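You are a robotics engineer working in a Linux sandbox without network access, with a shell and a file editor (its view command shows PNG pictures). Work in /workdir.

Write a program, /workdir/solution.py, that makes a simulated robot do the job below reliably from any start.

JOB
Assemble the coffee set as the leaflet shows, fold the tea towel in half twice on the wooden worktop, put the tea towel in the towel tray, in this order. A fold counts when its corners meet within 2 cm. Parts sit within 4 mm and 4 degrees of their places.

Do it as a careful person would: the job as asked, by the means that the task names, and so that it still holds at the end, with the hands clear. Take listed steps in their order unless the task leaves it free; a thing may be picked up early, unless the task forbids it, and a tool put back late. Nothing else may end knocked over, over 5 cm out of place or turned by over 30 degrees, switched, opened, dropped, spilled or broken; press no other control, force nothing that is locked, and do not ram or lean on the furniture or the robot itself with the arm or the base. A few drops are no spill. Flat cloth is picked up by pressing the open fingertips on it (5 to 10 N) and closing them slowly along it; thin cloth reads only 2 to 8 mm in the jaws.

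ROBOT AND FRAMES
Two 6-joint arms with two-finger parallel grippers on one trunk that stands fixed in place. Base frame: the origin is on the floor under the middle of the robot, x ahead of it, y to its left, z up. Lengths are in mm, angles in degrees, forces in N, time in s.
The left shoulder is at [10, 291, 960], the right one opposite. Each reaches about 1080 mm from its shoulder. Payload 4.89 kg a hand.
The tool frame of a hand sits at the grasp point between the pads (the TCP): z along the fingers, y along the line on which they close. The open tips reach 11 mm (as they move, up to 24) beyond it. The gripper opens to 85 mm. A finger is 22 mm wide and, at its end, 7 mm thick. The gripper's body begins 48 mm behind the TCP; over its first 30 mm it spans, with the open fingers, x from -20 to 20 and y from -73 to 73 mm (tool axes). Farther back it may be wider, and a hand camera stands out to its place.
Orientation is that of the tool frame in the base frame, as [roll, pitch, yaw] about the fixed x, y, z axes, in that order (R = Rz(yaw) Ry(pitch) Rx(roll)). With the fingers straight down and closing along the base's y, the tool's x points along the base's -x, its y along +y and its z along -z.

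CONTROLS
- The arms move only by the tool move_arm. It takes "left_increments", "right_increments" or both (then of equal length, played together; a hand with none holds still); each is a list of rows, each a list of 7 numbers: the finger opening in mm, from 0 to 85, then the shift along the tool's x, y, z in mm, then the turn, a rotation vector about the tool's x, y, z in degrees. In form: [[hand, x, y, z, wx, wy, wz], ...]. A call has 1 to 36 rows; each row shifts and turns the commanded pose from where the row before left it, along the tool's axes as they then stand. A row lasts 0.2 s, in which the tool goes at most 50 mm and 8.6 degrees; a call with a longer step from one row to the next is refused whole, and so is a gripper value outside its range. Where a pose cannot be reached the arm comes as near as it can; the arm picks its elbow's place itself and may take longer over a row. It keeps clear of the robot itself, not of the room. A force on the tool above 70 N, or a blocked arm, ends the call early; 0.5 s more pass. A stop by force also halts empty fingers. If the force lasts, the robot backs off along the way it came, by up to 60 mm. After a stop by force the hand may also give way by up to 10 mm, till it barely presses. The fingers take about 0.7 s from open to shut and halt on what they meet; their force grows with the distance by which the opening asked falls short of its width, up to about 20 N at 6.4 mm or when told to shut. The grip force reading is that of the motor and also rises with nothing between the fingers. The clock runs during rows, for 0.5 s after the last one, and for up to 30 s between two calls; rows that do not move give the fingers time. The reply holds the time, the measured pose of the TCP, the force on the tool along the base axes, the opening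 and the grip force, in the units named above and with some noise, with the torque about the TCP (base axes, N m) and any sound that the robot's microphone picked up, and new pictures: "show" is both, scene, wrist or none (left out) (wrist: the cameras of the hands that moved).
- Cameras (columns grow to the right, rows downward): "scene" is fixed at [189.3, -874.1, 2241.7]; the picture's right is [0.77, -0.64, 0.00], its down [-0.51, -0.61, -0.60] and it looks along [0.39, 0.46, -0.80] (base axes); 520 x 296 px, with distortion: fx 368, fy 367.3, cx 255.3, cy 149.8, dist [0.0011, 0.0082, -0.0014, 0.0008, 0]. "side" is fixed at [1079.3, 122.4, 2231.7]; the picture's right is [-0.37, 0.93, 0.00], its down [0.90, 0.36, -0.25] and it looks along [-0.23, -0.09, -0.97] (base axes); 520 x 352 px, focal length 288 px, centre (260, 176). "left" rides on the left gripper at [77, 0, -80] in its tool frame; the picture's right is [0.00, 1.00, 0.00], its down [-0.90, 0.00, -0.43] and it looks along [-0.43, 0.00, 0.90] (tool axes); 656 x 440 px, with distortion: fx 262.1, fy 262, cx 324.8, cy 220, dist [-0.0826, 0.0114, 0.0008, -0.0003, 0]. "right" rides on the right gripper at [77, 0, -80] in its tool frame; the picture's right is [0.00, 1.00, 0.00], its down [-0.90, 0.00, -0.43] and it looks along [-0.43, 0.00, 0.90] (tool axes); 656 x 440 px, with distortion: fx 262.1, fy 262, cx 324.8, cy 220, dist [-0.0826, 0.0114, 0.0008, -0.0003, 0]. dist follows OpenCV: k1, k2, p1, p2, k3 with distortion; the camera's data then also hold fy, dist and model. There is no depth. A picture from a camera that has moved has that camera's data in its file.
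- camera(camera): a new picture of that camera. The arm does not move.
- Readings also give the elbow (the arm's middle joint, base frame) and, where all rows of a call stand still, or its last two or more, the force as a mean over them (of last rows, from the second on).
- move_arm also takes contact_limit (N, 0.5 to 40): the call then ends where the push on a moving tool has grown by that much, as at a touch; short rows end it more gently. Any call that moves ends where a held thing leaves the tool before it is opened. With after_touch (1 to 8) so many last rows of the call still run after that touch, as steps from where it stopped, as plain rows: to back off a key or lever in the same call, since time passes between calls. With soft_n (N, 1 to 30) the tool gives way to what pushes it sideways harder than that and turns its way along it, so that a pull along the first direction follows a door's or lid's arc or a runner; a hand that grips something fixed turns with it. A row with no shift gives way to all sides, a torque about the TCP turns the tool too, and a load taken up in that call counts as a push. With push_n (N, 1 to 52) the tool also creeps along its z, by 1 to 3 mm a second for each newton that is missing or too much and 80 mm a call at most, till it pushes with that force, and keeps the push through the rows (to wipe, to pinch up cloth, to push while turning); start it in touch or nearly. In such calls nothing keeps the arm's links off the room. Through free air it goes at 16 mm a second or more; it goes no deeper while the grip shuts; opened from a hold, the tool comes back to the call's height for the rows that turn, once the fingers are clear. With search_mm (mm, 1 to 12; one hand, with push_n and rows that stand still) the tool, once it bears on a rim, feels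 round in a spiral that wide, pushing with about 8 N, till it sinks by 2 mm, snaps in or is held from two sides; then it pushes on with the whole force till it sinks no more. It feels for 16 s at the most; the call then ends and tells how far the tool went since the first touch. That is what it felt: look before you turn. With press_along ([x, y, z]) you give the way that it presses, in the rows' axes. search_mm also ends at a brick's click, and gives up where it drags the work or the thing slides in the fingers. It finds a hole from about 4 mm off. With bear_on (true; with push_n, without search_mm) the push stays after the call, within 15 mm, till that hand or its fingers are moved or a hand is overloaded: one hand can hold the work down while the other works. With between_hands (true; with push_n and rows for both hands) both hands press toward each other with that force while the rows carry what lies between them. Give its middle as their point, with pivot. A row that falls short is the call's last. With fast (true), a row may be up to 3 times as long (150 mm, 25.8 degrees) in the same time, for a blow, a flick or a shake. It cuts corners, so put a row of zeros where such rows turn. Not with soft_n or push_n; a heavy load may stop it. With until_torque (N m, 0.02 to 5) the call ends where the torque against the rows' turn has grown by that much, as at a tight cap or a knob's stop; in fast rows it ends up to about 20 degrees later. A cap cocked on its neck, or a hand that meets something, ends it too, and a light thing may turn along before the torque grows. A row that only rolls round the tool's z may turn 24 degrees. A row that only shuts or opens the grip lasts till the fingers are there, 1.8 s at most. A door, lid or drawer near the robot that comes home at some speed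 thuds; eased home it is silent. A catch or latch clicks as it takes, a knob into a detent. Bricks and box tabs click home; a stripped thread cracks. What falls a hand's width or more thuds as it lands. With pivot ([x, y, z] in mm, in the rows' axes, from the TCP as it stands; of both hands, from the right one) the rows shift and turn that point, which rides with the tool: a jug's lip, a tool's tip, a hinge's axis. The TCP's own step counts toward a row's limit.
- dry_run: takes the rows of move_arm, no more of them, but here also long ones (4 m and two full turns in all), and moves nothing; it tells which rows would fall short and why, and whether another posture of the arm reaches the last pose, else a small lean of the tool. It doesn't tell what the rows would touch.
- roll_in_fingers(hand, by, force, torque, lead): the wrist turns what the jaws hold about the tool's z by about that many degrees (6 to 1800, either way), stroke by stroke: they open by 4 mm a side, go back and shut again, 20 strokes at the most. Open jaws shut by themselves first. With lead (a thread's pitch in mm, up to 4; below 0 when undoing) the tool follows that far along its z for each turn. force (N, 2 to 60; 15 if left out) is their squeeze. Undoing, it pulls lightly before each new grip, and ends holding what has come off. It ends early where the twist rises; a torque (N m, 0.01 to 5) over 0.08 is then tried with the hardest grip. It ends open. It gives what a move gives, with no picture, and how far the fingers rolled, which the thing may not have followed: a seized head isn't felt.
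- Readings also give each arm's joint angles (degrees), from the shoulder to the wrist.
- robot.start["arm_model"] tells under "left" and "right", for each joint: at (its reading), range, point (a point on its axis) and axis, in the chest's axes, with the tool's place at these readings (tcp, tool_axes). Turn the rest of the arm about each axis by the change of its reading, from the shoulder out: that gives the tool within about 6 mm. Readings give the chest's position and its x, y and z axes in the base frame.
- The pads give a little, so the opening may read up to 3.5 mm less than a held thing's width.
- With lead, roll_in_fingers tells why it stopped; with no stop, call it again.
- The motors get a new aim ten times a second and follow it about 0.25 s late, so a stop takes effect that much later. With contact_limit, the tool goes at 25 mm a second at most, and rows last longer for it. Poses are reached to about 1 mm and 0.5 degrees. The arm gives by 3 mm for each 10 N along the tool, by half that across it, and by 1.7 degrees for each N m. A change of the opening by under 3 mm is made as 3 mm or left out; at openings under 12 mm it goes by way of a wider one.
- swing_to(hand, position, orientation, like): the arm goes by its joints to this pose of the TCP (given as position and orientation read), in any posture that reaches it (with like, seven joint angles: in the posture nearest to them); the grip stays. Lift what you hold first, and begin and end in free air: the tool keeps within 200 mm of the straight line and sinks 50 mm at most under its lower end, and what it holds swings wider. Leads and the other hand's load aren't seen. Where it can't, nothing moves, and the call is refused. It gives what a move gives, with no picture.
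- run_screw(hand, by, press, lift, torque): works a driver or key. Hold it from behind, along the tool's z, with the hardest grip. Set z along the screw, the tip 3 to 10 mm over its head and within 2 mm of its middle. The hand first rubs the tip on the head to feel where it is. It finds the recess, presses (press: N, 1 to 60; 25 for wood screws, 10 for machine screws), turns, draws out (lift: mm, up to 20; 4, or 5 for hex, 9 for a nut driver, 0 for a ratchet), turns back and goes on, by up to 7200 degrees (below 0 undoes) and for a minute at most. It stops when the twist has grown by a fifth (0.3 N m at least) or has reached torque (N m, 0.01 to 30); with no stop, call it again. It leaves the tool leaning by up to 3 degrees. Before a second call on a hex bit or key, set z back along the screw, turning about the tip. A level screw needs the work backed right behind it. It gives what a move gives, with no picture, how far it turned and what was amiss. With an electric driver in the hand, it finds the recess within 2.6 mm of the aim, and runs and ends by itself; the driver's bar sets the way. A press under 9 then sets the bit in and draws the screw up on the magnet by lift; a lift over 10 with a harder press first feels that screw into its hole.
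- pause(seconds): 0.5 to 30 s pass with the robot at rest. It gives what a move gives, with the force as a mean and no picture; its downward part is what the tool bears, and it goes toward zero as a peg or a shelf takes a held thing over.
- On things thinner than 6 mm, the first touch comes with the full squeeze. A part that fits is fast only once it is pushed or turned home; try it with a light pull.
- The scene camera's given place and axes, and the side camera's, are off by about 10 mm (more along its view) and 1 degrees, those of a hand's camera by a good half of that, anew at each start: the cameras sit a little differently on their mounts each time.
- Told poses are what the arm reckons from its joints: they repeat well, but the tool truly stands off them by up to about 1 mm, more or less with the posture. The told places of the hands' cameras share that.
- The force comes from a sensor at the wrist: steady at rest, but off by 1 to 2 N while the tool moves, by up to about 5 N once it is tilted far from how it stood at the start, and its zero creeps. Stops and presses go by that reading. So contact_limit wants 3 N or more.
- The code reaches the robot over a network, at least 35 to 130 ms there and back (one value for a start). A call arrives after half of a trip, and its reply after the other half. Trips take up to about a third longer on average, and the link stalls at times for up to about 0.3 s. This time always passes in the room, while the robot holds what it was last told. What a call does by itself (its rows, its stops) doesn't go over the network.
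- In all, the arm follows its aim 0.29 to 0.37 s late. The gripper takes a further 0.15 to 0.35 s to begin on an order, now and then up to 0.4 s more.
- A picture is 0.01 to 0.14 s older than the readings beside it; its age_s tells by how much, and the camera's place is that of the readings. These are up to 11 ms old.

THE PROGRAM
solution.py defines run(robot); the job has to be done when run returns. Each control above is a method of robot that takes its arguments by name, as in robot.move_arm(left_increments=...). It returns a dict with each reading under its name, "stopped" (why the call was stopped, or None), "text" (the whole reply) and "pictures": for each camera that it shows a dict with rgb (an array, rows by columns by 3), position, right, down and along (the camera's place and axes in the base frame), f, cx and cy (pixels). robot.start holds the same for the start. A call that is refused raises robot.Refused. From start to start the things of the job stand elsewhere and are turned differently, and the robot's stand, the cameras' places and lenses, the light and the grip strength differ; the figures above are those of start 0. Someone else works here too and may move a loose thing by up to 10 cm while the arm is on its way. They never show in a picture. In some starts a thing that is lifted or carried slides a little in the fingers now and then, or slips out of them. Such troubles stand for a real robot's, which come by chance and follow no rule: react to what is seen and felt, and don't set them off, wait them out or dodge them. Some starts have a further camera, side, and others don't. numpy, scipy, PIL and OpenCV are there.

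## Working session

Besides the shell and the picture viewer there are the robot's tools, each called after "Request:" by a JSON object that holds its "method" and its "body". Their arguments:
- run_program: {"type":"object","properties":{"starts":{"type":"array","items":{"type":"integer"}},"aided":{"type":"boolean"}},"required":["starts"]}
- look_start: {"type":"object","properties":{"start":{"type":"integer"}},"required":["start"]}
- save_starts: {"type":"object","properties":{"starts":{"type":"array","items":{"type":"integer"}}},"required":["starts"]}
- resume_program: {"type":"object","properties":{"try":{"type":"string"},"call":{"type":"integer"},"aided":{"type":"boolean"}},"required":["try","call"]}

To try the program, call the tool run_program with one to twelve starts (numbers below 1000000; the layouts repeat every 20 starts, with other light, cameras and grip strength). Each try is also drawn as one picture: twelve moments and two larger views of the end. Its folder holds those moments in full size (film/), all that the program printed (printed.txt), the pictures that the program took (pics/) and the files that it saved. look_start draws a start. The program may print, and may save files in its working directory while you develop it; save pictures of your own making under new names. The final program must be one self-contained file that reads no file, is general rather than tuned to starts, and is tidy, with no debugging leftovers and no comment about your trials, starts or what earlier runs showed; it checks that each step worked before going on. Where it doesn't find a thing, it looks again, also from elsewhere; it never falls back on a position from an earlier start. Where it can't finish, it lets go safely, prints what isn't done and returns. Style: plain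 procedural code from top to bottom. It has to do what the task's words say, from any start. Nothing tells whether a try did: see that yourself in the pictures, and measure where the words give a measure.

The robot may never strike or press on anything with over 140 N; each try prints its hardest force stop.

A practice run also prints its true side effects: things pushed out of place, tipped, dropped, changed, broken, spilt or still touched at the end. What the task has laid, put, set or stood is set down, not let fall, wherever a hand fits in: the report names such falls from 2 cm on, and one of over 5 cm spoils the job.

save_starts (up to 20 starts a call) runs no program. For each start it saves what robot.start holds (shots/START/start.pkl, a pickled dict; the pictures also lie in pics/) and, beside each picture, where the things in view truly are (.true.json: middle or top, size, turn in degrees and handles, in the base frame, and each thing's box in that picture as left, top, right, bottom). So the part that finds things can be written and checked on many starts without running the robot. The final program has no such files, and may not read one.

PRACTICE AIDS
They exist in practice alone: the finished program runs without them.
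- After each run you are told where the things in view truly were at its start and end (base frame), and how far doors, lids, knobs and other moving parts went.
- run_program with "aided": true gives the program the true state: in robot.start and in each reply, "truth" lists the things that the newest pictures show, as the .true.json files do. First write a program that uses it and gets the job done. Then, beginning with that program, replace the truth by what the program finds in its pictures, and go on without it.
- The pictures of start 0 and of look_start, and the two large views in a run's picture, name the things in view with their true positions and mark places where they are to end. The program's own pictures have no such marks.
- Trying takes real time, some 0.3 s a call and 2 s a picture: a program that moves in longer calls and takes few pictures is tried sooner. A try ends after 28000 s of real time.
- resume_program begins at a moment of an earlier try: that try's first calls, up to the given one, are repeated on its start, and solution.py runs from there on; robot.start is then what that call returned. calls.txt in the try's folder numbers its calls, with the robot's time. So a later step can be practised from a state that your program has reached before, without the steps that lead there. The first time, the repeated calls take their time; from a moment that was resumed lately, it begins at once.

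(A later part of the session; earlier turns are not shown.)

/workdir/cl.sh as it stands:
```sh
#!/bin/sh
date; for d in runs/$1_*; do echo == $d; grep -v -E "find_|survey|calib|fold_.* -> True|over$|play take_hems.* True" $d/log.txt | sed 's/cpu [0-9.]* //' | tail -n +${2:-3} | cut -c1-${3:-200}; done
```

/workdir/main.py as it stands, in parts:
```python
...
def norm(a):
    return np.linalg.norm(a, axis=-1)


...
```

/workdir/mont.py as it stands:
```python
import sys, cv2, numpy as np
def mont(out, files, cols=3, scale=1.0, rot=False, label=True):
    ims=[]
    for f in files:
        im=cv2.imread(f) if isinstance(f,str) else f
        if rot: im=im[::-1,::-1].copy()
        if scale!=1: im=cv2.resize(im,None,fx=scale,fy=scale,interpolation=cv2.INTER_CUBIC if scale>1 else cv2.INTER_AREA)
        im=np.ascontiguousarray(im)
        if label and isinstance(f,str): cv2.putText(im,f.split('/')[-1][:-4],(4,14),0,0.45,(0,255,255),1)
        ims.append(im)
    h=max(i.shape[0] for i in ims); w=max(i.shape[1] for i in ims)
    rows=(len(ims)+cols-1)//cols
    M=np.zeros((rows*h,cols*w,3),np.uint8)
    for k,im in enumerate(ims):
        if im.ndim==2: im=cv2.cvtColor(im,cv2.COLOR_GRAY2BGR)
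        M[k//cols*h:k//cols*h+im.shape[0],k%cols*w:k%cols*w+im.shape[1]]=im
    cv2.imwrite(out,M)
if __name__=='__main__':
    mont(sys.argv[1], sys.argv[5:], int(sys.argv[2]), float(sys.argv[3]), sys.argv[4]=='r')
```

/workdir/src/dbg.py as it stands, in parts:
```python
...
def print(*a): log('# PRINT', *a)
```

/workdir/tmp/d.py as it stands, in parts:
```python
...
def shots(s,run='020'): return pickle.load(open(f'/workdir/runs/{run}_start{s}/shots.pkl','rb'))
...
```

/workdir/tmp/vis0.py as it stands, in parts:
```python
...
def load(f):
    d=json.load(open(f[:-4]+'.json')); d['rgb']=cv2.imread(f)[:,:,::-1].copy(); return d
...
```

View /workdir/start0/pics/000_side.png

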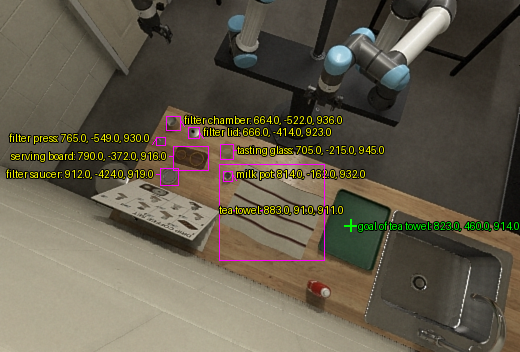

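```bash
cd /workdir; ./cl.sh 027 3 190 | sed 's/-> ([^T]*TRUE//' | head -120; cat tmp/t14.py; cat tmp/fake.py; cat tmp/mont.py; ls tmp | head -100
```

```text
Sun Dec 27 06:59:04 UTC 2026
== runs/027_start0
  57.9 # pinch [left,right] 36 -> True [2.3, 2.3]
  72.2 # see_towel  c0(-13,-114,-15) c1(-6,+4,-1) c3(-15,287,-19) c2-c3(-9,+1,-11) top 16 MAX 9
  95.7 # take_hems right -> True 8.4
 102.2 # pinch [left] 30 -> True [8.0]
 126.0 # see_stack  c0(-13,-127,-34) c1(-12,+3,-23) c2(-5,-4,-11) c3(-1,+0,10) top 25 MAX 12
 138.8   play see_stack  False None ('left', '[ 755.1  -35.9 1081.8    0.2   -0.1   -0.2]', 'to', '[ 762.8  -36.  1096.     0.     0.     0. ]', 'F', [-0.5, 0.7, -0.3], 'w', 85.3)
 138.8 # see_stack  c0(42,-128,1) c1(+6,+4,12) c2(+16,-4,7) c3(+29,+1,17) top 25 MAX 29
 146.0 # pinch [left] 44 -> True [6.1]
 163.2 # see_stack  c0(129,402,5) c1(+7,+6,17) c2(+15,-2,11) c3(+29,+6,20) top 43 MAX 30
== runs/027_start2
  57.1 # pinch [left,right] 36 -> True [1.9, 1.9]
  71.1 # see_towel  c0(-12,-162,-11) c1(-3,+4,4) c3(-14,241,-8) c2-c3(-9,-2,-3) top 16 MAX 9
  90.1 # take_hems right -> True 6.1
  96.5 # pinch [left] 30 -> True [2.9]
 120.0 # see_stack  c0(-11,-166,-14) c1(-7,+3,-3) c2(-7,-12,-8) c3(+0,-12,3) top 31 MAX 17
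 132.4   play see_stack  False None ('left', '[ 742.5  -78.  1052.8    0.2   -0.    -0.2]', 'to', '[ 765.2  -78.2 1096.     0.     0.     0. ]', 'F', [0.3, 0.2, -0.4], 'w', 85.1)
 132.4 # see_stack  c0(66,-166,1) c1(+0,+3,11) c2(-3,-12,6) c3(+7,-11,9) top 31 MAX 16
 139.1 # pinch [left] 44 -> True [6.1]
 155.8 # see_stack  c0(131,347,5) c1(+5,+3,15) c2(+1,-13,12) c3(+11,-11,13) top 36 MAX 16
== runs/027_start20
  62.7 # pinch [left,right] 36 -> True [1.9, 2.2]
  77.0 # see_towel  c0(-12,-116,-13) c1(-6,+6,0) c3(-16,286,-20) c2-c3(-9,+2,-12) top 16 MAX 9
  96.0 # take_hems right -> True 7.0
 102.7 # pinch [left] 30 -> True [8.1]
 127.0 # see_stack  c0(-16,-133,-19) c1(-7,+5,-9) c2(-5,-3,-5) c3(+4,+3,11) top 21 MAX 11
 139.8   play see_stack  False None ('left', '[ 756.2  -39.2 1075.6    0.2   -0.    -0.1]', 'to', '[ 766.4  -40.2 1096.     0.     0.     0. ]', 'F', [-0.2, -0.3, 0.5], 'w', 85.1)
 139.8 # see_stack  c0(55,-134,1) c1(+2,+5,12) c2(+4,-3,12) c3(+20,+4,17) top 21 MAX 20
 146.9 # pinch [left] 44 -> True [8.5]
 151.1 # PRINT Not done: row 1 steps farther than a row can; nothing moved
== runs/027_start22
  60.3 # pinch [left,right] 36 -> True [1.9, 2.9]
  74.0 # see_towel  c0(-14,-163,-11) c1(-2,+5,4) c3(-15,239,-7) c2-c3(-5,+1,3) top 16 MAX 5
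  92.2 # take_hems right -> True 2.9
  98.4 # pinch [left] 30 -> True [8.0]
 121.5 # see_stack  c0(-10,-180,-15) c1(-6,+4,-3) c2(-13,+5,-8) c3(-12,+9,3) top 20 MAX 15
 133.3   play see_stack  False None ('left', '[ 743.7  -80.  1050.4    0.2   -0.2   -0. ]', 'to', '[ 766.6  -79.8 1096.     0.     0.     0. ]', 'F', [-1.2, 0.4, -0.7], 'w', 85.1)
 133.3 # see_stack  c0(64,-180,1) c1(+3,+4,12) c2(-6,+5,13) c3(+0,+10,19) top 20 MAX 10
 139.7 # pinch [left] 44 -> True [6.7]
 143.2 # PRINT Not done: row 1 steps farther than a row can; nothing moved
== runs/027_start26
  58.4 # pinch [left,right] 36 -> True [1.9, 1.9]
  72.3 # see_towel  c0(-13,-113,-18) c1(-8,+6,-7) c3(-13,288,-23) c2-c3(-8,+2,-16) top 15 MAX 10
  90.9 # take_hems right -> True 2.9
  97.3 # pinch [left] 30 -> True [7.2]
 121.1 # see_stack  c0(-10,-132,-32) c1(-13,+7,-23) c2(-3,+1,-2) c3(+15,+95,14) top 26 MAX 96
 133.6   play see_stack  False None ('left', '[ 755.2  -33.6 1085.5    0.4   -0.    -0.2]', 'to', '[ 759.9  -33.9 1096.     0.     0.     0. ]', 'F', [0.1, 0.3, 0.2], 'w', 84.7)
 133.6 # see_stack  c0(45,-133,1) c1(+3,+7,12) c2(+21,+1,6) c3(+41,+96,14) top 27 MAX 104
 140.5 # pinch [left] 44 -> True [5.5]
 144.9 # PRINT Not done: row 1 steps farther than a row can; nothing moved
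== runs/027_start40
  58.8 # pinch [left,right] 36 -> True [1.9, 1.9]
  73.0 # see_towel  c0(-11,-113,-23) c1(-9,+4,-5) c3(-15,288,-19) c2-c3(-8,+1,-10) top 15 MAX 10
  91.8 # take_hems right -> True 2.9
  98.4 # pinch [left] 30 -> True [7.7]
 122.6 # see_stack  c0(-9,-127,-42) c1(-13,+3,-30) c2(-9,-2,-11) c3(+37,+96,13) top 22 MAX 108
 136.4 # see_stack  c0(43,-128,1) c1(+8,+3,12) c2(+23,-2,8) c3(+73,+97,10) top 23 MAX 121
 143.7 # pinch [left] 34 -> False [0.0]
== runs/027_start42
  56.6 # pinch [left,right] 36 -> True [2.3, 2.3]
  70.7 # see_towel  c0(-14,-162,-10) c1(-2,+4,4) c3(-16,240,-7) c2-c3(-6,+0,3) top 16 MAX 6
  89.9 # take_hems right -> True 2.3
  96.3 # pinch [left] 30 -> True [5.3]
 119.7 # see_stack  c0(-11,-181,-15) c1(-6,+4,-4) c2(-12,+1,-9) c3(-13,+7,0) top 22 MAX 15
 131.7   play see_stack  False None ('left', '[ 742.9  -83.3 1050.2    0.4   -0.2    0.1]', 'to', '[ 766.6  -84.  1096.     0.     0.     0. ]', 'F', [0.3, 0.0, 0.4], 'w', 85.1)
 131.7 # see_stack  c0(62,-181,1) c1(+2,+4,12) c2(-6,+1,11) c3(-3,+8,18) top 22 MAX 9
 138.3 # pinch [left] 34 -> True [6.5]
 142.3 # PRINT Not done: row 1 steps farther than a row can; nothing moved
== runs/027_start46
  54.6 # pinch [left,right] 36 -> True [1.9, 1.9]
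  68.2 # see_towel  c0(-13,-112,-12) c1(-4,+4,2) c3(-15,289,-12) c2-c3(-7,+2,-2) top 16 MAX 7
  86.6 # take_hems right -> True 8.4
  92.7 # pinch [left] 30 -> True [4.3]
 115.8 # see_stack  c0(-17,-123,-20) c1(-5,+4,-8) c2(-7,+2,-6) c3(+1,+4,7) top 22 MAX 8
 130.3   play see_stack  False None ('left', '[ 759.6  -28.7 1085.4    0.6   -0.3   -0.1]', 'to', '[ 765.8  -29.2 1096.     0.     0.     0. ]', 'F', [-0.1, 0.7, -0.2], 'w', 85.2)
 130.3 # see_stack  c0(53,-123,1) c1(+4,+4,12) c2(+2,+2,14) c3(+13,+4,15) top 21 MAX 14
 136.9 # pinch [left] 34 -> True [8.1]
 141.1 # PRINT Not done: row 1 steps farther than a row can; nothing moved
== runs/027_start6
  56.4 # pinch [left,right] 36 -> True [2.5, 2.5]
  70.2 # see_towel  c0(-15,-113,-15) c1(-3,+4,0) c3(-16,287,-17) c2-c3(-7,+2,-7) top 16 MAX 7
  89.1 # take_hems right -> True 4.0
  95.4 # pinch [left] 30 -> True [5.0]
 118.8 # see_stack  c0(-13,-129,-24) c1(-8,+3,-10) c2(-9,+2,-10) c3(-1,+4,11) top 19 MAX 9
 132.5   play see_stack  False None ('left', '[ 756.8  -34.9 1080.2    0.2    0.     0.1]', 'to', '[ 765.5  -35.5 1096.     0.     0.     0. ]', 'F', [0.2, -0.3, -0.3], 'w', 85.3)
 132.5 # see_stack  c0(52,-131,1) c1(+8,+4,12) c2(+3,+3,10) c3(+20,+6,19) top 20 MAX 21
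 140.7 # pinch [left] 44 -> True [7.9]
 157.7 # see_stack  c0(80,397,5) c1(+10,+2,16) c2(+4,+3,13) c3(+22,+11,23) top 35 MAX 25
== runs/027_start60
  56.6 # pinch [left,right] 36 -> True [2.1, 2.1]
  70.6 # see_towel  c0(-14,-113,-17) c1(-5,+5,-3) c3(-13,289,-22) c2-c3(-9,+1,-15) top 16 MAX 9
  90.2 # take_hems right -> True 2.3
  96.6 # pinch [left] 30 -> True [8.1]
 120.9 # see_stack  c0(-12,-131,-29) c1(-13,+5,-15) c2(+1,-2,0) c3(+12,+86,5) top 25 MAX 89
 133.6   play see_stack  False None ('left', '[ 755.3  -35.  1081.7    0.1   -0.1   -0. ]', 'to', '[ 762.   -35.1 1096.     0.     0.     0. ]', 'F', [-0.4, 0.0, 0.0], 'w', 85.1)
 133.6 # see_stack  c0(50,-132,1) c1(+7,+4,13) c2(+22,-3,6) c3(+32,+86,5) top 24 MAX 92
 140.5 # pinch [left] 34 -> True [5.5]
 157.9 # see_stack  c0(140,390,5) c1(+6,+15,16) c2(+20,+7,10) c3(+36,+91,9) top 30 MAX 98
== runs/027_start62
  59.0 # pinch [left,right] 36 -> True [2.1, 2.1]
  73.1 # see_towel  c0(-13,-163,-9) c1(+1,+4,5) c3(-14,239,-7) c2-c3(-7,+0,2) top 16 MAX 7
  87.1 # take_hems right -> True 2.3
  93.7 # pinch [left] 30 -> True [4.8]
 118.2 # see_stack  c0(-9,-184,-13) c1(-4,+3,1) c2(-15,+2,-4) c3(-9,+3,6) top 22 MAX 15
 131.1   play see_stack  False None ('left', '[ 741.6  -84.5 1048.     0.4   -0.1   -0.1]', 'to', '[ 766.   -85.4 1096.     0.     0.     0. ]', 'F', [-0.4, 0.1, 0.7], 'w', 85.3)
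 131.1 # see_stack  c0(71,-185,1) c1(+5,+3,12) c2(-9,+3,13) c3(+0,+4,19) top 22 MAX 14
 137.9 # pinch [left] 34 -> True [5.7]
 154.8 # see_stack  c0(121,324,5) c1(+4,+3,16) c2(-5,+6,15) c3(+4,+12,19) top 27 MAX 13
== runs/027_start66
  58.0 # pinch [left,right] 36 -> True [1.9, 2.4]
  72.1 # see_towel  c0(-14,-111,-20) c1(-6,+4,-2) c3(-15,290,-18) c2-c3(-8,+1,-9) top 15 MAX 8
  92.2 # take_hems right -> True 2.4
  98.8 # pinch [left] 30 -> True [7.9]
 122.9 # see_stack  c0(-11,-122,-42) c1(-13,+1,-29) c2(-3,-4,-12) c3(+31,+88,17) top 26 MAX 98
 135.8   play see_stack  False None ('left', '[ 755.7  -31.6 1085.6    0.4    0.1    0.2]', 'to', '[ 761.1  -32.4 1096.     0.     0.     0. ]', 'F', [-0.5, -0.4, 0.2], 'w', 85.2)
 135.8 # see_stack  c0(34,-125,1) c1(+8,+2,12) c2(+25,-3,5) c3(+63,+90,15) top 26 MAX 110
 142.8 # pinch [left] 34 -> True [7.9]
 159.9 # see_stack  c0(69,379,5) c1(+10,+1,18) c2(+26,+9,10) c3(+44,+37,9) top 33 MAX 57
from fake import *
import sys
ims=[]
want=[int(a) for a in sys.argv[2].split(',')]
for no,shots in runs(sys.argv[1]):
    if no not in want: continue
    S=[k for k in shots if k['tag'].startswith('see_')]
    for k in S[int(sys.argv[3]):]:
        v=asview(k); c=np.array(k['truth']['tea towel']['own_corners'],float)
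        lo=np.r_[c[:,0].min()-40, c[:,1].min()-40]
        P=plane(lo,lo+(260,480 if np.ptp(c[:,1])>300 else 300),0.6,c[:,2].max()*0.5+TABLE*0.5)
        im=sample(v['rgb'],project(v,P)).copy()
        for j,q in enumerate(c): cv2.circle(im,tuple(np.int32((q[:2]-lo)[::-1]/0.6)),2,[(255,0,0),(0,200,0),(0,0,255),(255,0,255)][j],-1)
        im=im[::-1,::-1,::-1]; o=np.zeros((440,800,3),np.uint8); o[:im.shape[0],:min(800,im.shape[1])]=im[:440,:800]
        ims.append(o)
for i,im in enumerate(ims): cv2.imwrite(f'/workdir/tmp/i{i:02d}.png', im)
print(len(ims))
# offline check of the planners with the saved survey pictures
import sys,pickle,time; sys.path.insert(0,'/workdir')
import numpy as np, main as M
from main import *
np.set_printoptions(precision=1,suppress=True,linewidth=200)
def setpose(h,p):
    R=axes(p); now[h+'_position']=p[:3]-TIP*R[:,2]; now[h+'_orientation']=Rotation.from_matrix(R).as_euler('xyz',degrees=True)
def asview(k):
    now['pictures']={k['hand']:k['pic']}; now[k['hand']+'_grip_width']=k['w']; return view(k['hand'])
import glob
def runs(no): 
    for f in sorted(glob.glob(f'/workdir/runs/{no}_start*/shots.pkl')):
        d=pickle.load(open(f,'rb')); known.clear(); known.update(d['known']); yield int(f.split('start')[1].split('/')[0]), d['shots']
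sys.path.insert(0,'/workdir')
from mont import mont
a.png
arm.py
arm2.py
arm3.py
b.png
c.png
d.py
fake.py
hullview.py
i00.png
i01.png
i02.png
i03.png
i04.png
i05.png
i06.png
lay.png
lay.py
lay2.py
m.png
m_left0.png
m_left1.png
m_right0.png
m_right1.png
m_scene0.png
m_scene1.png
m_side0.png
m_side1.png
mounts.pkl
t1.py
t10.py
t11.py
t12.py
t13.py
t14.py
t15.py
t2.py
t3.py
t4.py
t5.py
t6.py
t7.py
t8.py
t9.py
var.py
vis0.pycat: tmp/mont.py: No such file or directory
```

```bash
cd /workdir; ls runs | wc -l; ls runs/027_start0 runs/021_*| head -40; cat runs/027_start0/printed.txt | head; head -5 runs/027_start0/calls.txt; ls; cat mont.py
```

```text
213
runs/021_start40:
calls.txt
film
film.png
log.txt
pics
printed.txt
shots.pkl
solution.py

runs/021_start41:
calls.txt
film
film.png
log.txt
pics
printed.txt
shots.pkl
solution.py

runs/021_start42:
calls.txt
film
film.png
log.txt
pics
printed.txt
shots.pkl
solution.py

runs/021_start43:
calls.txt
film
film.png
log.txt
pics
printed.txt
shots.pkl
solution.py

1 3.5 s move_arm
2 7.0 s move_arm
3 10.6 s move_arm
4 14.2 s move_arm
5 18.4 s move_arm
asm1.py
body.py
cl.sh
crop.py
lib0.py
lib1.py
main.py
mk.sh
mont.py
pics
runs
shots
show.sh
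solution.py
src
start0
tmp
vis1.py
import sys, cv2, numpy as np
def mont(out, files, cols=3, scale=1.0, rot=False, label=True):
    ims=[]
    for f in files:
        im=cv2.imread(f) if isinstance(f,str) else f
        if rot: im=im[::-1,::-1].copy()
        if scale!=1: im=cv2.resize(im,None,fx=scale,fy=scale,interpolation=cv2.INTER_CUBIC if scale>1 else cv2.INTER_AREA)
        im=np.ascontiguousarray(im)
        if label and isinstance(f,str): cv2.putText(im,f.split('/')[-1][:-4],(4,14),0,0.45,(0,255,255),1)
        ims.append(im)
    h=max(i.shape[0] for i in ims); w=max(i.shape[1] for i in ims)
    rows=(len(ims)+cols-1)//cols
    M=np.zeros((rows*h,cols*w,3),np.uint8)
    for k,im in enumerate(ims):
        if im.ndim==2: im=cv2.cvtColor(im,cv2.COLOR_GRAY2BGR)
        M[k//cols*h:k//cols*h+im.shape[0],k%cols*w:k%cols*w+im.shape[1]]=im
    cv2.imwrite(out,M)
if __name__=='__main__':
    mont(sys.argv[1], sys.argv[5:], int(sys.argv[2]), float(sys.argv[3]), sys.argv[4]=='r')
```

```bash
cd /workdir; cat > tmp/t16.py <<'E'
import pickle,glob,numpy as np
for f in sorted(glob.glob('runs/*/shots.pkl')):
    try: d=pickle.load(open(f,'rb'))
    except Exception as e: continue
    S=d['shots'] if isinstance(d,dict) and 'shots' in d else None
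    if not S: continue
    first={};last={}
    for k in S:
        for n,t in (k.get('truth') or {}).items():
            first.setdefault(n,t); last[n]=t
    out=[]
    for n in first:
        if n in ('tasting glass','filter saucer','filter chamber','filter press','filter lid','milk pot','tea towel'): 
            if last[n].get('tilt',0)>20: out.append((n,'tilt',last[n]['tilt']))
            continue
        if 'centre' in first[n]:
            m=np.linalg.norm(np.array(first[n]['centre'])-last[n]['centre'])
            if m>8: out.append((n,round(m)))
    if out: print(f,out)
E
python3 tmp/t16.py
```

```text
Traceback (most recent call last):
  File "/workdir/tmp/t16.py", line 17, in <module>
    m=np.linalg.norm(np.array(first[n]['centre'])-last[n]['centre'])
                                                  ~~~~~~~^^^^^^^^^^
KeyError: 'centre'
```

```bash
cd /workdir; sed -i "s/if 'centre' in first\[n\]:/if 'centre' in first[n] and 'centre' in last[n]:/" tmp/t16.py; python3 tmp/t16.py; grep -l "set_down.*-> None" runs/*/log.txt
```

```text
runs/021_start49/log.txt
```

```bash
cd /workdir; ls runs/*/shots.pkl | wc -l; ls runs | sed 's/_.*//' | uniq -c | tr '\n' ' '; cut -c1-220 runs/021_start49/log.txt; python3 - <<'E'
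import pickle
d=pickle.load(open('/workdir/runs/021_start49/shots.pkl','rb'))
for n,t in d['shots'][-1]['truth'].items(): print(n,t)
E
```

```text
78
      1 002       1 003       4 004       8 005       8 006       8 007      12 008      12 009      10 010      10 011       8 012       8 013       6 014       6 015       8 016      12 017       1 018      12 019      12 020      12 021      12 022       4 023       8 024       9 025       9 026      12 027   18.1 # survey -> [D,D,D,D,D,D] cpu 0.3 
  18.1 # calibrate -> True cpu 3.2 ('[-5.1 -0.7  2.3 -0.4 -0.2 -0.3]', '[ 1.6 -5.5 -6.7 -0.7  0.3  0.2]')
  18.1 # find_front_edge -> 624.00 cpu 0.2 [940.0, -9.0, 910.0]
  18.1 # find_part [D,D,D,D,D,D] tasting glass -> True cpu 0.9 err [0.5 0. ] z[910.0, 980.0] tilt 0
  18.1 # find_part [D,D,D,D,D,D] filter saucer -> True cpu 0.6 err [ 1.  -0.5] z[910.0, 928.0] tilt 0
  18.1 # find_part [D,D,D,D,D,D] filter chamber -> True cpu 0.4 err [ 1.5 -0.5] z[910.0, 962.0] tilt 0
  18.1 # find_part [D,D,D,D,D,D] filter press -> True cpu 0.5 err [1. 0.] z[910.0, 951.0] tilt 0
  18.1 # find_part [D,D,D,D,D,D] filter lid -> True cpu 0.5 err [ 1.5 -1. ] z[910.0, 937.0] tilt 0
  18.1 # find_part [D,D,D,D,D,D] milk pot -> True cpu 0.4 err [1.  0.5] z[910.0, 954.0] tilt 0
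  18.1 # find_board -> True cpu 0.9 
  18.1 # find_leaflet -> 1025.50 cpu 0.0 [1121.0, -328.0, 1043.0]
  28.2 # plan_grip tasting glass -> [0,0,0] cpu 0.4 
  35.8   play pick tasting glass True None ('right', '[ 760.8 -508.6  943.6   -0.1    0.2   -0.1]', 'to', '[ 760.5 -509.   943.2    0.     0.     0. ]', 'F', [0.2, 0.0, 0.1], 'w', 80.0)
  37.9 # pick tasting glass -> [0,0] cpu 0.8 ('err [ 0.5 -1. ] z[910.0, 980.0] tilt 0', 57.2)
  40.8 # set_down tasting glass -> [ 889.6 -401.5  952.1    0.     0.     0. ] cpu 0.0 in hand [ 0.9 -0.4 33.3] held [ 0.1 -0.  33.8] tilt 0 w 57.2
  40.8 # board_in_place tasting glass -> True cpu 0.1 
  42.8   play put tasting glass False stopped in row 6 (right hand): the force on the tool changed by as much as was asked; the commanded pose now lies on the row's line, as far along as the tool got ('right', '[ 889.9 -
  48.2 # is_seated [D] tasting glass -> True cpu 0.1 seen [ 0.  -0.5  0. ] true [ 0.6 -1.1] z[918.0, 988.0] tilt 0
  48.2 # put tasting glass -> True cpu 0.2 
  48.2 # plan_grip filter saucer -> [0,0,0] cpu 0.4 
  53.8   play pick filter saucer True None ('right', '[ 896.  -539.6  903.3   -0.1    0.1   -0.1]', 'to', '[ 896.  -539.5  902.9    0.     0.     0. ]', 'F', [0.9, 0.2, 0.6], 'w', 85.2)
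  55.8 # pick filter saucer -> [0,0] cpu 0.8 ('err [ 1.  -0.5] z[910.0, 929.0] tilt 1', 79.6)
  58.9 # set_down filter saucer -> [ 889.4 -401.5  975.7    0.     0.     0. ] cpu 0.0 in hand [ 0.9  0.5 -5.9] held [-0.1  0.  -6.3] tilt 2 w 79.6
  58.9 # board_in_place filter saucer -> True cpu 0.1 
  60.1   play put filter saucer False stopped in row 2 (right hand): the force on the tool changed by as much as was asked; the commanded pose now lies on the row's line, as far along as the tool got ('right', '[ 889.  -
  64.7 # is_seated [D] filter saucer -> True cpu 0.0 seen [-1.5  0.   0. ] true [-0.4 -0.1] z[982.0, 1000.0] tilt 0
  64.7 # put filter saucer -> True cpu 0.2 
  64.7 # plan_grip filter chamber -> [4,0,0] cpu 0.3 
  67.0 # plan_grip filter chamber -> [4,50,0] cpu 0.3 
  73.9   play pick filter chamber True None ('right', '[ 915.2 -316.3  932.1    2.6    3.3   49.7]', 'to', '[ 915.7 -316.8  932.     2.6    3.1   50. ]', 'F', [0.6, 0.2, 0.2], 'w', 74.4)
  76.0 # pick filter chamber -> [4,0] cpu 1.2 ('err [0.5 0. ] z[910.0, 962.0] tilt 0', 51.6)
  79.3 # set_down filter chamber -> [ 890.  -401.5 1011.8    4.     0.     0. ] cpu 0.0 in hand [ 2.6 -0.3 21.3] held [ 2. -0. 22.] tilt 0 w 51.6
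  79.3 # board_in_place filter chamber -> True cpu 0.1 
  81.5   play put filter chamber False stopped in row 7 (right hand): the force on the tool changed by as much as was asked; the commanded pose now lies on the row's line, as far along as the tool got ('right', '[ 889.7 
  86.7 # is_seated [D] filter chamber -> True cpu 0.0 seen [1. 0. 0.] true [ 0.6 -0.1] z[989.0, 1041.0] tilt 0
  86.7 # put filter chamber -> True cpu 0.2 
  86.7 # plan_grip filter press -> [4,0,0] cpu 0.3 
  92.7   play pick filter press True None ('right', '[ 718.2 -391.1  941.1    4.1   -0.2   -0.3]', 'to', '[ 718. -391.  941.    4.    0.    0.]', 'F', [0.4, 0.5, 0.2], 'w', 36.0)
  94.1 # pick filter press -> [4,0] cpu 0.5 ('err [1. 0.] z[910.0, 951.0] tilt 0', 11.6)
  97.7 # set_down filter press -> [ 889.8 -401.5 1023.3    4.     0.     0. ] cpu 0.0 in hand [ 3.8 -0.3 30.9] held [ 2.4  0.  30.9] tilt 0 w 11.6
  97.7 # board_in_place filter press -> True cpu 0.1 
 101.9   play put filter press False stopped in row 17 (right hand): the force on the tool changed by as much as was asked; the commanded pose now lies on the row's line, as far along as the tool got ('right', '[ 889.4 -
 109.2 # is_seated [D] filter press -> True cpu 0.0 seen [-0.5  0.   0. ] true [-0.4 -0.1] z[992.0, 1033.0] tilt 0
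 109.2 # put filter press -> True cpu 0.2 
 109.2 # plan_grip filter lid -> [8,0,0] cpu 0.3 
 116.0   play pick filter lid True None ('right', '[715.4 -83.8 927.8   8.1  -0.2   0.4]', 'to', '[716.  -84.  927.5   8.    0.    0. ]', 'F', [0.4, 0.5, 0.2], 'w', 38.4)
 117.5 # pick filter lid -> [8,0] cpu 0.4 ('err [2. 0.] z[910.0, 937.0] tilt 0', 16.0)
 120.2   play set_down filter lid False stopped in row 11 (right hand): the held thing left the tool; the commanded pose is now the measured one ('right', '[ 811.1 -258.7  996.1    8.1   -0.1   -0. ]', 'to', '[ 889.  -40
 120.2 # set_down filter lid -> None cpu 0.0 in hand [36.  29.9 82.3] held [ 2.  -0.  17.7] tilt 0 w 7.2
 122.3 # put filter lid -> False cpu 0.0 
 139.9 # survey -> [D,D,D,D,D] cpu 0.1 
 139.9 # find_board -> True cpu 0.5 
 139.9 # find_part [D,D,D,D,D] filter lid -> True cpu 0.3 err [1.  0.5] z[910.0, 937.0] tilt 0
 139.9 # find_part [D,D,D,D,D] milk pot -> True cpu 0.3 err [0.5 0.5] z[910.0, 954.0] tilt 0
 139.9 # look_again [filter lid,milk pot] -> None cpu 1.3 
 139.9 # plan_grip filter lid -> [8,0,0] cpu 0.3 
 147.1   play pick filter lid True None ('right', '[ 788.6 -228.9  927.1    7.9   -0.2    0.1]', 'to', '[ 788.5 -229.   927.5    8.     0.     0. ]', 'F', [0.4, 0.4, 0.5], 'w', 38.4)
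 148.4 # pick filter lid -> [8,0] cpu 0.4 ('err [1.5 0. ] z[910.0, 937.0] tilt 0', 16.0)
 152.1 # set_down filter lid -> [ 889.1 -401.5 1052.7    8.     0.     0. ] cpu 0.0 in hand [ 3.9  0.6 17.3] held [ 2.5 -0.  17.2] tilt 0 w 16.0
 152.1 # board_in_place filter lid -> True cpu 0.1 
 154.3   play put filter lid False stopped in row 7 (right hand): the force on the tool changed by as much as was asked; the commanded pose now lies on the row's line, as far along as the tool got ('right', '[ 889.5 -400
 159.7 # is_seated [D] filter lid -> True cpu 0.0 seen [0.5 0.5 0. ] true [-0.4 -0.1] z[1035.0, 1062.0] tilt 0
 159.7 # put filter lid -> True cpu 0.2 
 159.7 # plan_grip milk pot -> [2,0,0] cpu 0.4 
 165.9   play pick milk pot True None ('right', '[ 715.9 -300.6  922.5    2.1   -0.2    0.1]', 'to', '[ 716.1 -300.5  922.3    2.     0.     0. ]', 'F', [0.4, 0.3, 0.4], 'w', 58.0)
 168.1 # pick milk pot -> [2,0] cpu 0.4 ('err [ 1.  -0.5] z[910.0, 954.0] tilt 0', 36.8)
 170.6 # set_down milk pot -> [ 810.2 -395.   930.6    2.     0.     0. ] cpu 0.0 in hand [ 0.7  0.5 13. ] held [ 0.2 -0.  12.6] tilt 1 w 36.8
 170.6 # board_in_place milk pot -> True cpu 0.1 
 172.6   play put milk pot False stopped in row 6 (right hand): the force on the tool changed by as much as was asked; the commanded pose now lies on the row's line, as far along as the tool got ('right', '[ 809.7 -395.3
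 178.2 # is_seated [D] milk pot -> True cpu 0.0 seen [-0.5  0.   0. ] true [-0.7 -1. ] z[918.0, 962.0] tilt 0
 178.2 # put milk pot -> True cpu 0.2 
 181.1 # over
serving board {'name': 'serving board', 'centre': [855.0, -398.0, 916.0], 'size': [160.0, 88.0, 13.0], 'yaw': 175.0, 'tilt': 0, 'foot_top_z': [910.0, 923.0]}
tasting glass {'name': 'tasting glass', 'centre': [889.0, -401.0, 953.0], 'size': [58.0, 58.0, 70.0], 'yaw': -175.0, 'tilt': 0, 'foot_top_z': [918.0, 988.0]}
filter saucer {'name': 'filter saucer', 'centre': [888.0, -401.0, 991.0], 'size': [80.0, 80.0, 18.0], 'yaw': -87.0, 'tilt': 0, 'foot_top_z': [982.0, 1000.0]}
filter chamber {'name': 'filter chamber', 'centre': [888.0, -401.0, 1015.0], 'size': [52.0, 52.0, 52.0], 'yaw': -40.0, 'tilt': 0, 'foot_top_z': [989.0, 1041.0]}
filter press {'name': 'filter press', 'centre': [887.0, -401.0, 1013.0], 'size': [44.0, 44.0, 41.0], 'yaw': 162.0, 'tilt': 0, 'foot_top_z': [992.0, 1033.0]}
filter lid {'name': 'filter lid', 'centre': [888.0, -401.0, 1049.0], 'size': [56.0, 56.0, 27.0], 'yaw': -3.0, 'tilt': 0, 'foot_top_z': [1035.0, 1062.0]}
milk pot {'name': 'milk pot', 'centre': [809.0, -395.0, 940.0], 'size': [38.0, 38.0, 44.0], 'yaw': 70.0, 'tilt': 0, 'foot_top_z': [918.0, 962.0]}
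tea towel {'name': 'tea towel', 'centre': [920.0, 101.0, 911.0], 'corners': [[1072.0, 296.0, 911.0], [771.0, 298.0, 911.0], [762.0, -104.0, 911.0], [1063.0, -107.0, 911.0]], 'top_z': 913.0, 'own_corners': [[762.0, -104.0, 911.0], [1063.0, -107.0, 911.0], [1072.0, 296.0, 911.0], [771.0, 298.0, 911.0]], 'lies_open': 1.0}
wooden worktop {'name': 'wooden worktop', 'top': [940.0, -9.0, 910.0], 'size': [1172.0, 596.0], 'yaw': -90.0}
towel tray {'name': 'towel tray', 'centre': [811.0, 447.0, 925.0], 'size': [250.0, 300.0, 30.0], 'yaw': -91.0, 'tilt': 0, 'foot_top_z': [910.0, 940.0]}
coffee set leaflet {'name': 'coffee set leaflet', 'centre': [1121.0, -328.0, 1043.0], 'size': [420.0, 193.0, 265.0], 'yaw': -90.0, 'tilt': 0, 'foot_top_z': [910.0, 1175.0]}
washing-up liquid {'name': 'washing-up liquid', 'centre': [1170.0, 380.0, 1022.0], 'size': [78.0, 50.0, 225.0], 'yaw': -90.0, 'tilt': 0, 'foot_top_z': [910.0, 1135.0]}
top sink unit drawer {'name': 'top sink unit drawer', 'centre': [872.0, -154.0, 777.0], 'handles': [[628.0, -154.0, 796.0]], 'moves': 'slides', 'axis': [-1.0, 0.0, 0.0], 'now': 0.0, 'shut_open': [0.0, 475.0]}
second sink unit drawer {'name': 'second sink unit drawer', 'centre': [872.0, -154.0, 633.0], 'handles': [[628.0, -154.0, 652.0]], 'moves': 'slides', 'axis': [-1.0, 0.0, 0.0], 'now': 0.0, 'shut_open': [0.0, 475.0]}
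```

```bash
cd /workdir; for d in runs/02[567]_*; do echo $d $(grep -E "find_front_edge" $d/log.txt | awk '{print $5}') $(grep "# see_towel" $d/log.txt | sed -n 2p | sed 's/cpu [0-9.]* //; s/.*->//'); done; cat tmp/lay2.py | head -30; python3 tmp/lay2.py | cut -c1-220
```

```text
runs/025_start0 574.00 (561,-108) (846,-105) (843,296) (560,292) TRUE (560,-113,-24) (847,-107,1) (844,296,1) (556,289,-25)
runs/025_start2 574.00 (562,-157) (846,-154) (845,245) (561,242) TRUE (560,-162,-25) (846,-158,1) (845,245,1) (556,240,-23)
runs/025_start20 575.00 (562,-108) (846,-107) (845,293) (560,291) TRUE (560,-114,-24) (846,-110,1) (846,293,1) (556,288,-23)
runs/025_start22 575.00 (563,-156) (845,-153) (844,246) (562,242) TRUE (561,-162,-25) (845,-158,1) (845,245,1) (556,241,-24)
runs/025_start26 574.00 (562,-107) (844,-105) (843,295) (560,292) TRUE (561,-113,-25) (846,-108,1) (844,295,1) (557,289,-24)
runs/025_start40 574.00 (562,-108) (847,-104) (844,297) (559,293) TRUE (561,-112,-24) (847,-106,1) (844,297,1) (556,290,-25)
runs/025_start42 575.00 (563,-156) (846,-154) (844,246) (560,242) TRUE (561,-162,-24) (846,-156,1) (844,247,1) (556,241,-24)
runs/025_start46 575.00 (563,-107) (846,-106) (844,294) (561,291) TRUE (561,-113,-25) (846,-109,1) (845,294,1) (556,288,-23)
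runs/025_start6 574.00 (560,-107) (846,-105) (845,297) (559,294) TRUE (561,-111,-24) (847,-106,1) (845,297,1) (556,291,-22)
runs/026_start0 574.00 (562,-107) (848,-104) (844,297) (560,292) TRUE (561,-113,-22) (849,-106,1) (844,297,1) (556,289,-24)
runs/026_start2 574.00 (563,-157) (845,-155) (844,245) (560,243) TRUE (561,-162,-26) (845,-159,1) (845,244,1) (556,240,-24)
runs/026_start20 575.00 (563,-107) (848,-104) (845,296) (560,291) TRUE (561,-113,-23) (849,-108,1) (845,295,1) (556,289,-23)
runs/026_start22 575.00 (564,-155) (846,-153) (845,246) (562,243) TRUE (561,-162,-25) (846,-158,1) (846,245,1) (556,241,-23)
runs/026_start26 574.00 (562,-108) (845,-105) (843,295) (560,292) TRUE (561,-113,-25) (846,-108,1) (844,295,1) (556,289,-24)
runs/026_start40 573.00 (561,-108) (846,-105) (843,297) (559,293) TRUE (560,-112,-25) (845,-106,1) (842,297,1) (556,290,-26)
runs/026_start42 575.00 (563,-157) (847,-156) (846,244) (560,241) TRUE (561,-162,-24) (847,-158,1) (846,245,1) (556,239,-23)
runs/026_start46 575.00 (562,-108) (846,-106) (844,294) (561,291) TRUE (560,-113,-24) (846,-108,1) (845,295,1) (556,289,-23)
runs/026_start6 574.00 (561,-107) (846,-104) (844,297) (560,294) TRUE (561,-112,-25) (846,-106,1) (844,297,1) (556,290,-24)
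runs/027_start0 574.00 (566,-106) (839,-105) (834,296) (565,292) TRUE (566,-114,-34) (840,-107,1) (834,296,1) (562,288,-37)
runs/027_start2 574.00 (563,-156) (844,-153) (841,247) (562,243) TRUE (561,-162,-27) (844,-157,1) (842,246,1) (557,240,-28)
runs/027_start20 575.00 (565,-107) (841,-103) (834,297) (565,291) TRUE (564,-114,-30) (842,-106,1) (834,297,1) (561,287,-37)
runs/027_start22 575.00 (564,-156) (842,-155) (842,244) (562,241) TRUE (561,-162,-29) (842,-160,1) (843,244,1) (557,240,-26)
runs/027_start26 574.00 (566,-104) (835,-104) (833,296) (565,293) TRUE (566,-112,-36) (836,-107,1) (834,296,1) (562,289,-37)
runs/027_start40 574.00 (565,-108) (836,-107) (835,295) (566,293) TRUE (565,-113,-36) (836,-108,1) (834,295,1) (561,289,-37)
runs/027_start42 575.00 (562,-156) (843,-155) (842,245) (560,241) TRUE (561,-162,-27) (844,-158,1) (843,245,1) (557,240,-27)
runs/027_start46 575.00 (564,-105) (841,-105) (839,295) (563,292) TRUE (563,-112,-31) (841,-108,1) (841,295,1) (558,289,-29)
runs/027_start6 574.00 (565,-107) (841,-104) (835,299) (565,293) TRUE (565,-113,-32) (841,-105,1) (834,298,1) (562,288,-37)
runs/027_start60 574.00 (565,-106) (835,-105) (834,295) (564,293) TRUE (566,-112,-36) (837,-107,1) (834,297,1) (561,290,-37)
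runs/027_start62 574.00 (562,-157) (844,-155) (842,245) (561,243) TRUE (561,-162,-27) (843,-157,1) (842,246,1) (557,241,-27)
runs/027_start66 574.00 (566,-104) (838,-102) (834,299) (566,295) TRUE (567,-111,-35) (838,-104,1) (834,299,1) (562,290,-37)
import json,glob,numpy as np,cv2,pickle
def truth(s):
    T={}
    for f in glob.glob(f'/workdir/shots/{s}/pics/*.true.json'):
        d=json.load(open(f))
        for t in (d if isinstance(d,list) else d.get('things',d.get('truth',[]))): T[t['name']]=t
    return T
if __name__=='__main__':
  tiles=[]
  for s in range(20):
    T=truth(s)
    im=np.full((260,480,3),255,np.uint8)
    P=lambda x,y:(int((800-y)/3),int((1250-x)/3))
    def rect(c,sz,yaw,col):
        a=np.radians(yaw);u=np.array([np.cos(a),np.sin(a)]);v=np.array([-u[1],u[0]])
        pts=[P(*(np.array(c[:2])+i*u*sz[0]/2+j*v*sz[1]/2)) for i,j in[(1,1),(1,-1),(-1,-1),(-1,1)]]
        cv2.polylines(im,[np.array(pts)],True,col)
    for k,t in T.items():
        if k=='tea towel': cv2.polylines(im,[np.array([P(*c[:2]) for c in t['own_corners']])],True,(0,0,255))
        elif 'top' in t: rect(t['top'],t['size'],t['yaw'],(0,140,0) if 'tray' in k else (150,150,150))
        elif 'board' in k: rect(t['centre'],t['size'],t['yaw'],(0,70,140))
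        else:
            cv2.circle(im,P(*t['centre'][:2]),int(t['size'][0]/6),(200,0,0)); cv2.putText(im,k.split()[-1][:2],P(t['centre'][0]-10,t['centre'][1]+20),0,0.35,(0,0,0))
    cv2.line(im,P(1250,0),P(500,0),(220,220,220))
    cv2.putText(im,str(s),(5,20),0,0.6,(0,0,0))
    tiles.append(im)
    b=T['serving board']; print(s,b['centre'],b['yaw'])
  cv2.imwrite('/workdir/tmp/lay.png',np.vstack([np.hstack(tiles[i*4:i*4+4]) for i in range(5)]))
0 [790.0, -372.0, 916.0] -84.0
1 [823.0, -336.0, 916.0] -90.0
2 [737.0, -395.0, 916.0] -85.0
3 [835.0, -463.0, 916.0] 2.0
4 [862.0, -352.0, 916.0] 1.0
5 [729.0, -168.0, 916.0] 91.0
6 [795.0, -364.0, 916.0] -99.0
7 [767.0, -365.0, 916.0] -86.0
8 [720.0, -336.0, 916.0] -104.0
9 [855.0, -398.0, 916.0] 175.0
10 [695.0, -313.0, 916.0] -161.0
11 [774.0, -339.0, 916.0] 169.0
12 [812.0, -280.0, 916.0] 22.0
13 [799.0, -251.0, 916.0] -87.0
14 [869.0, -322.0, 916.0] 18.0
15 [884.0, -240.0, 916.0] 105.0
16 [785.0, -325.0, 916.0] -90.0
17 [713.0, -225.0, 916.0] 112.0
18 [778.0, -326.0, 916.0] 173.0
19 [785.0, -225.0, 916.0] -90.0
```

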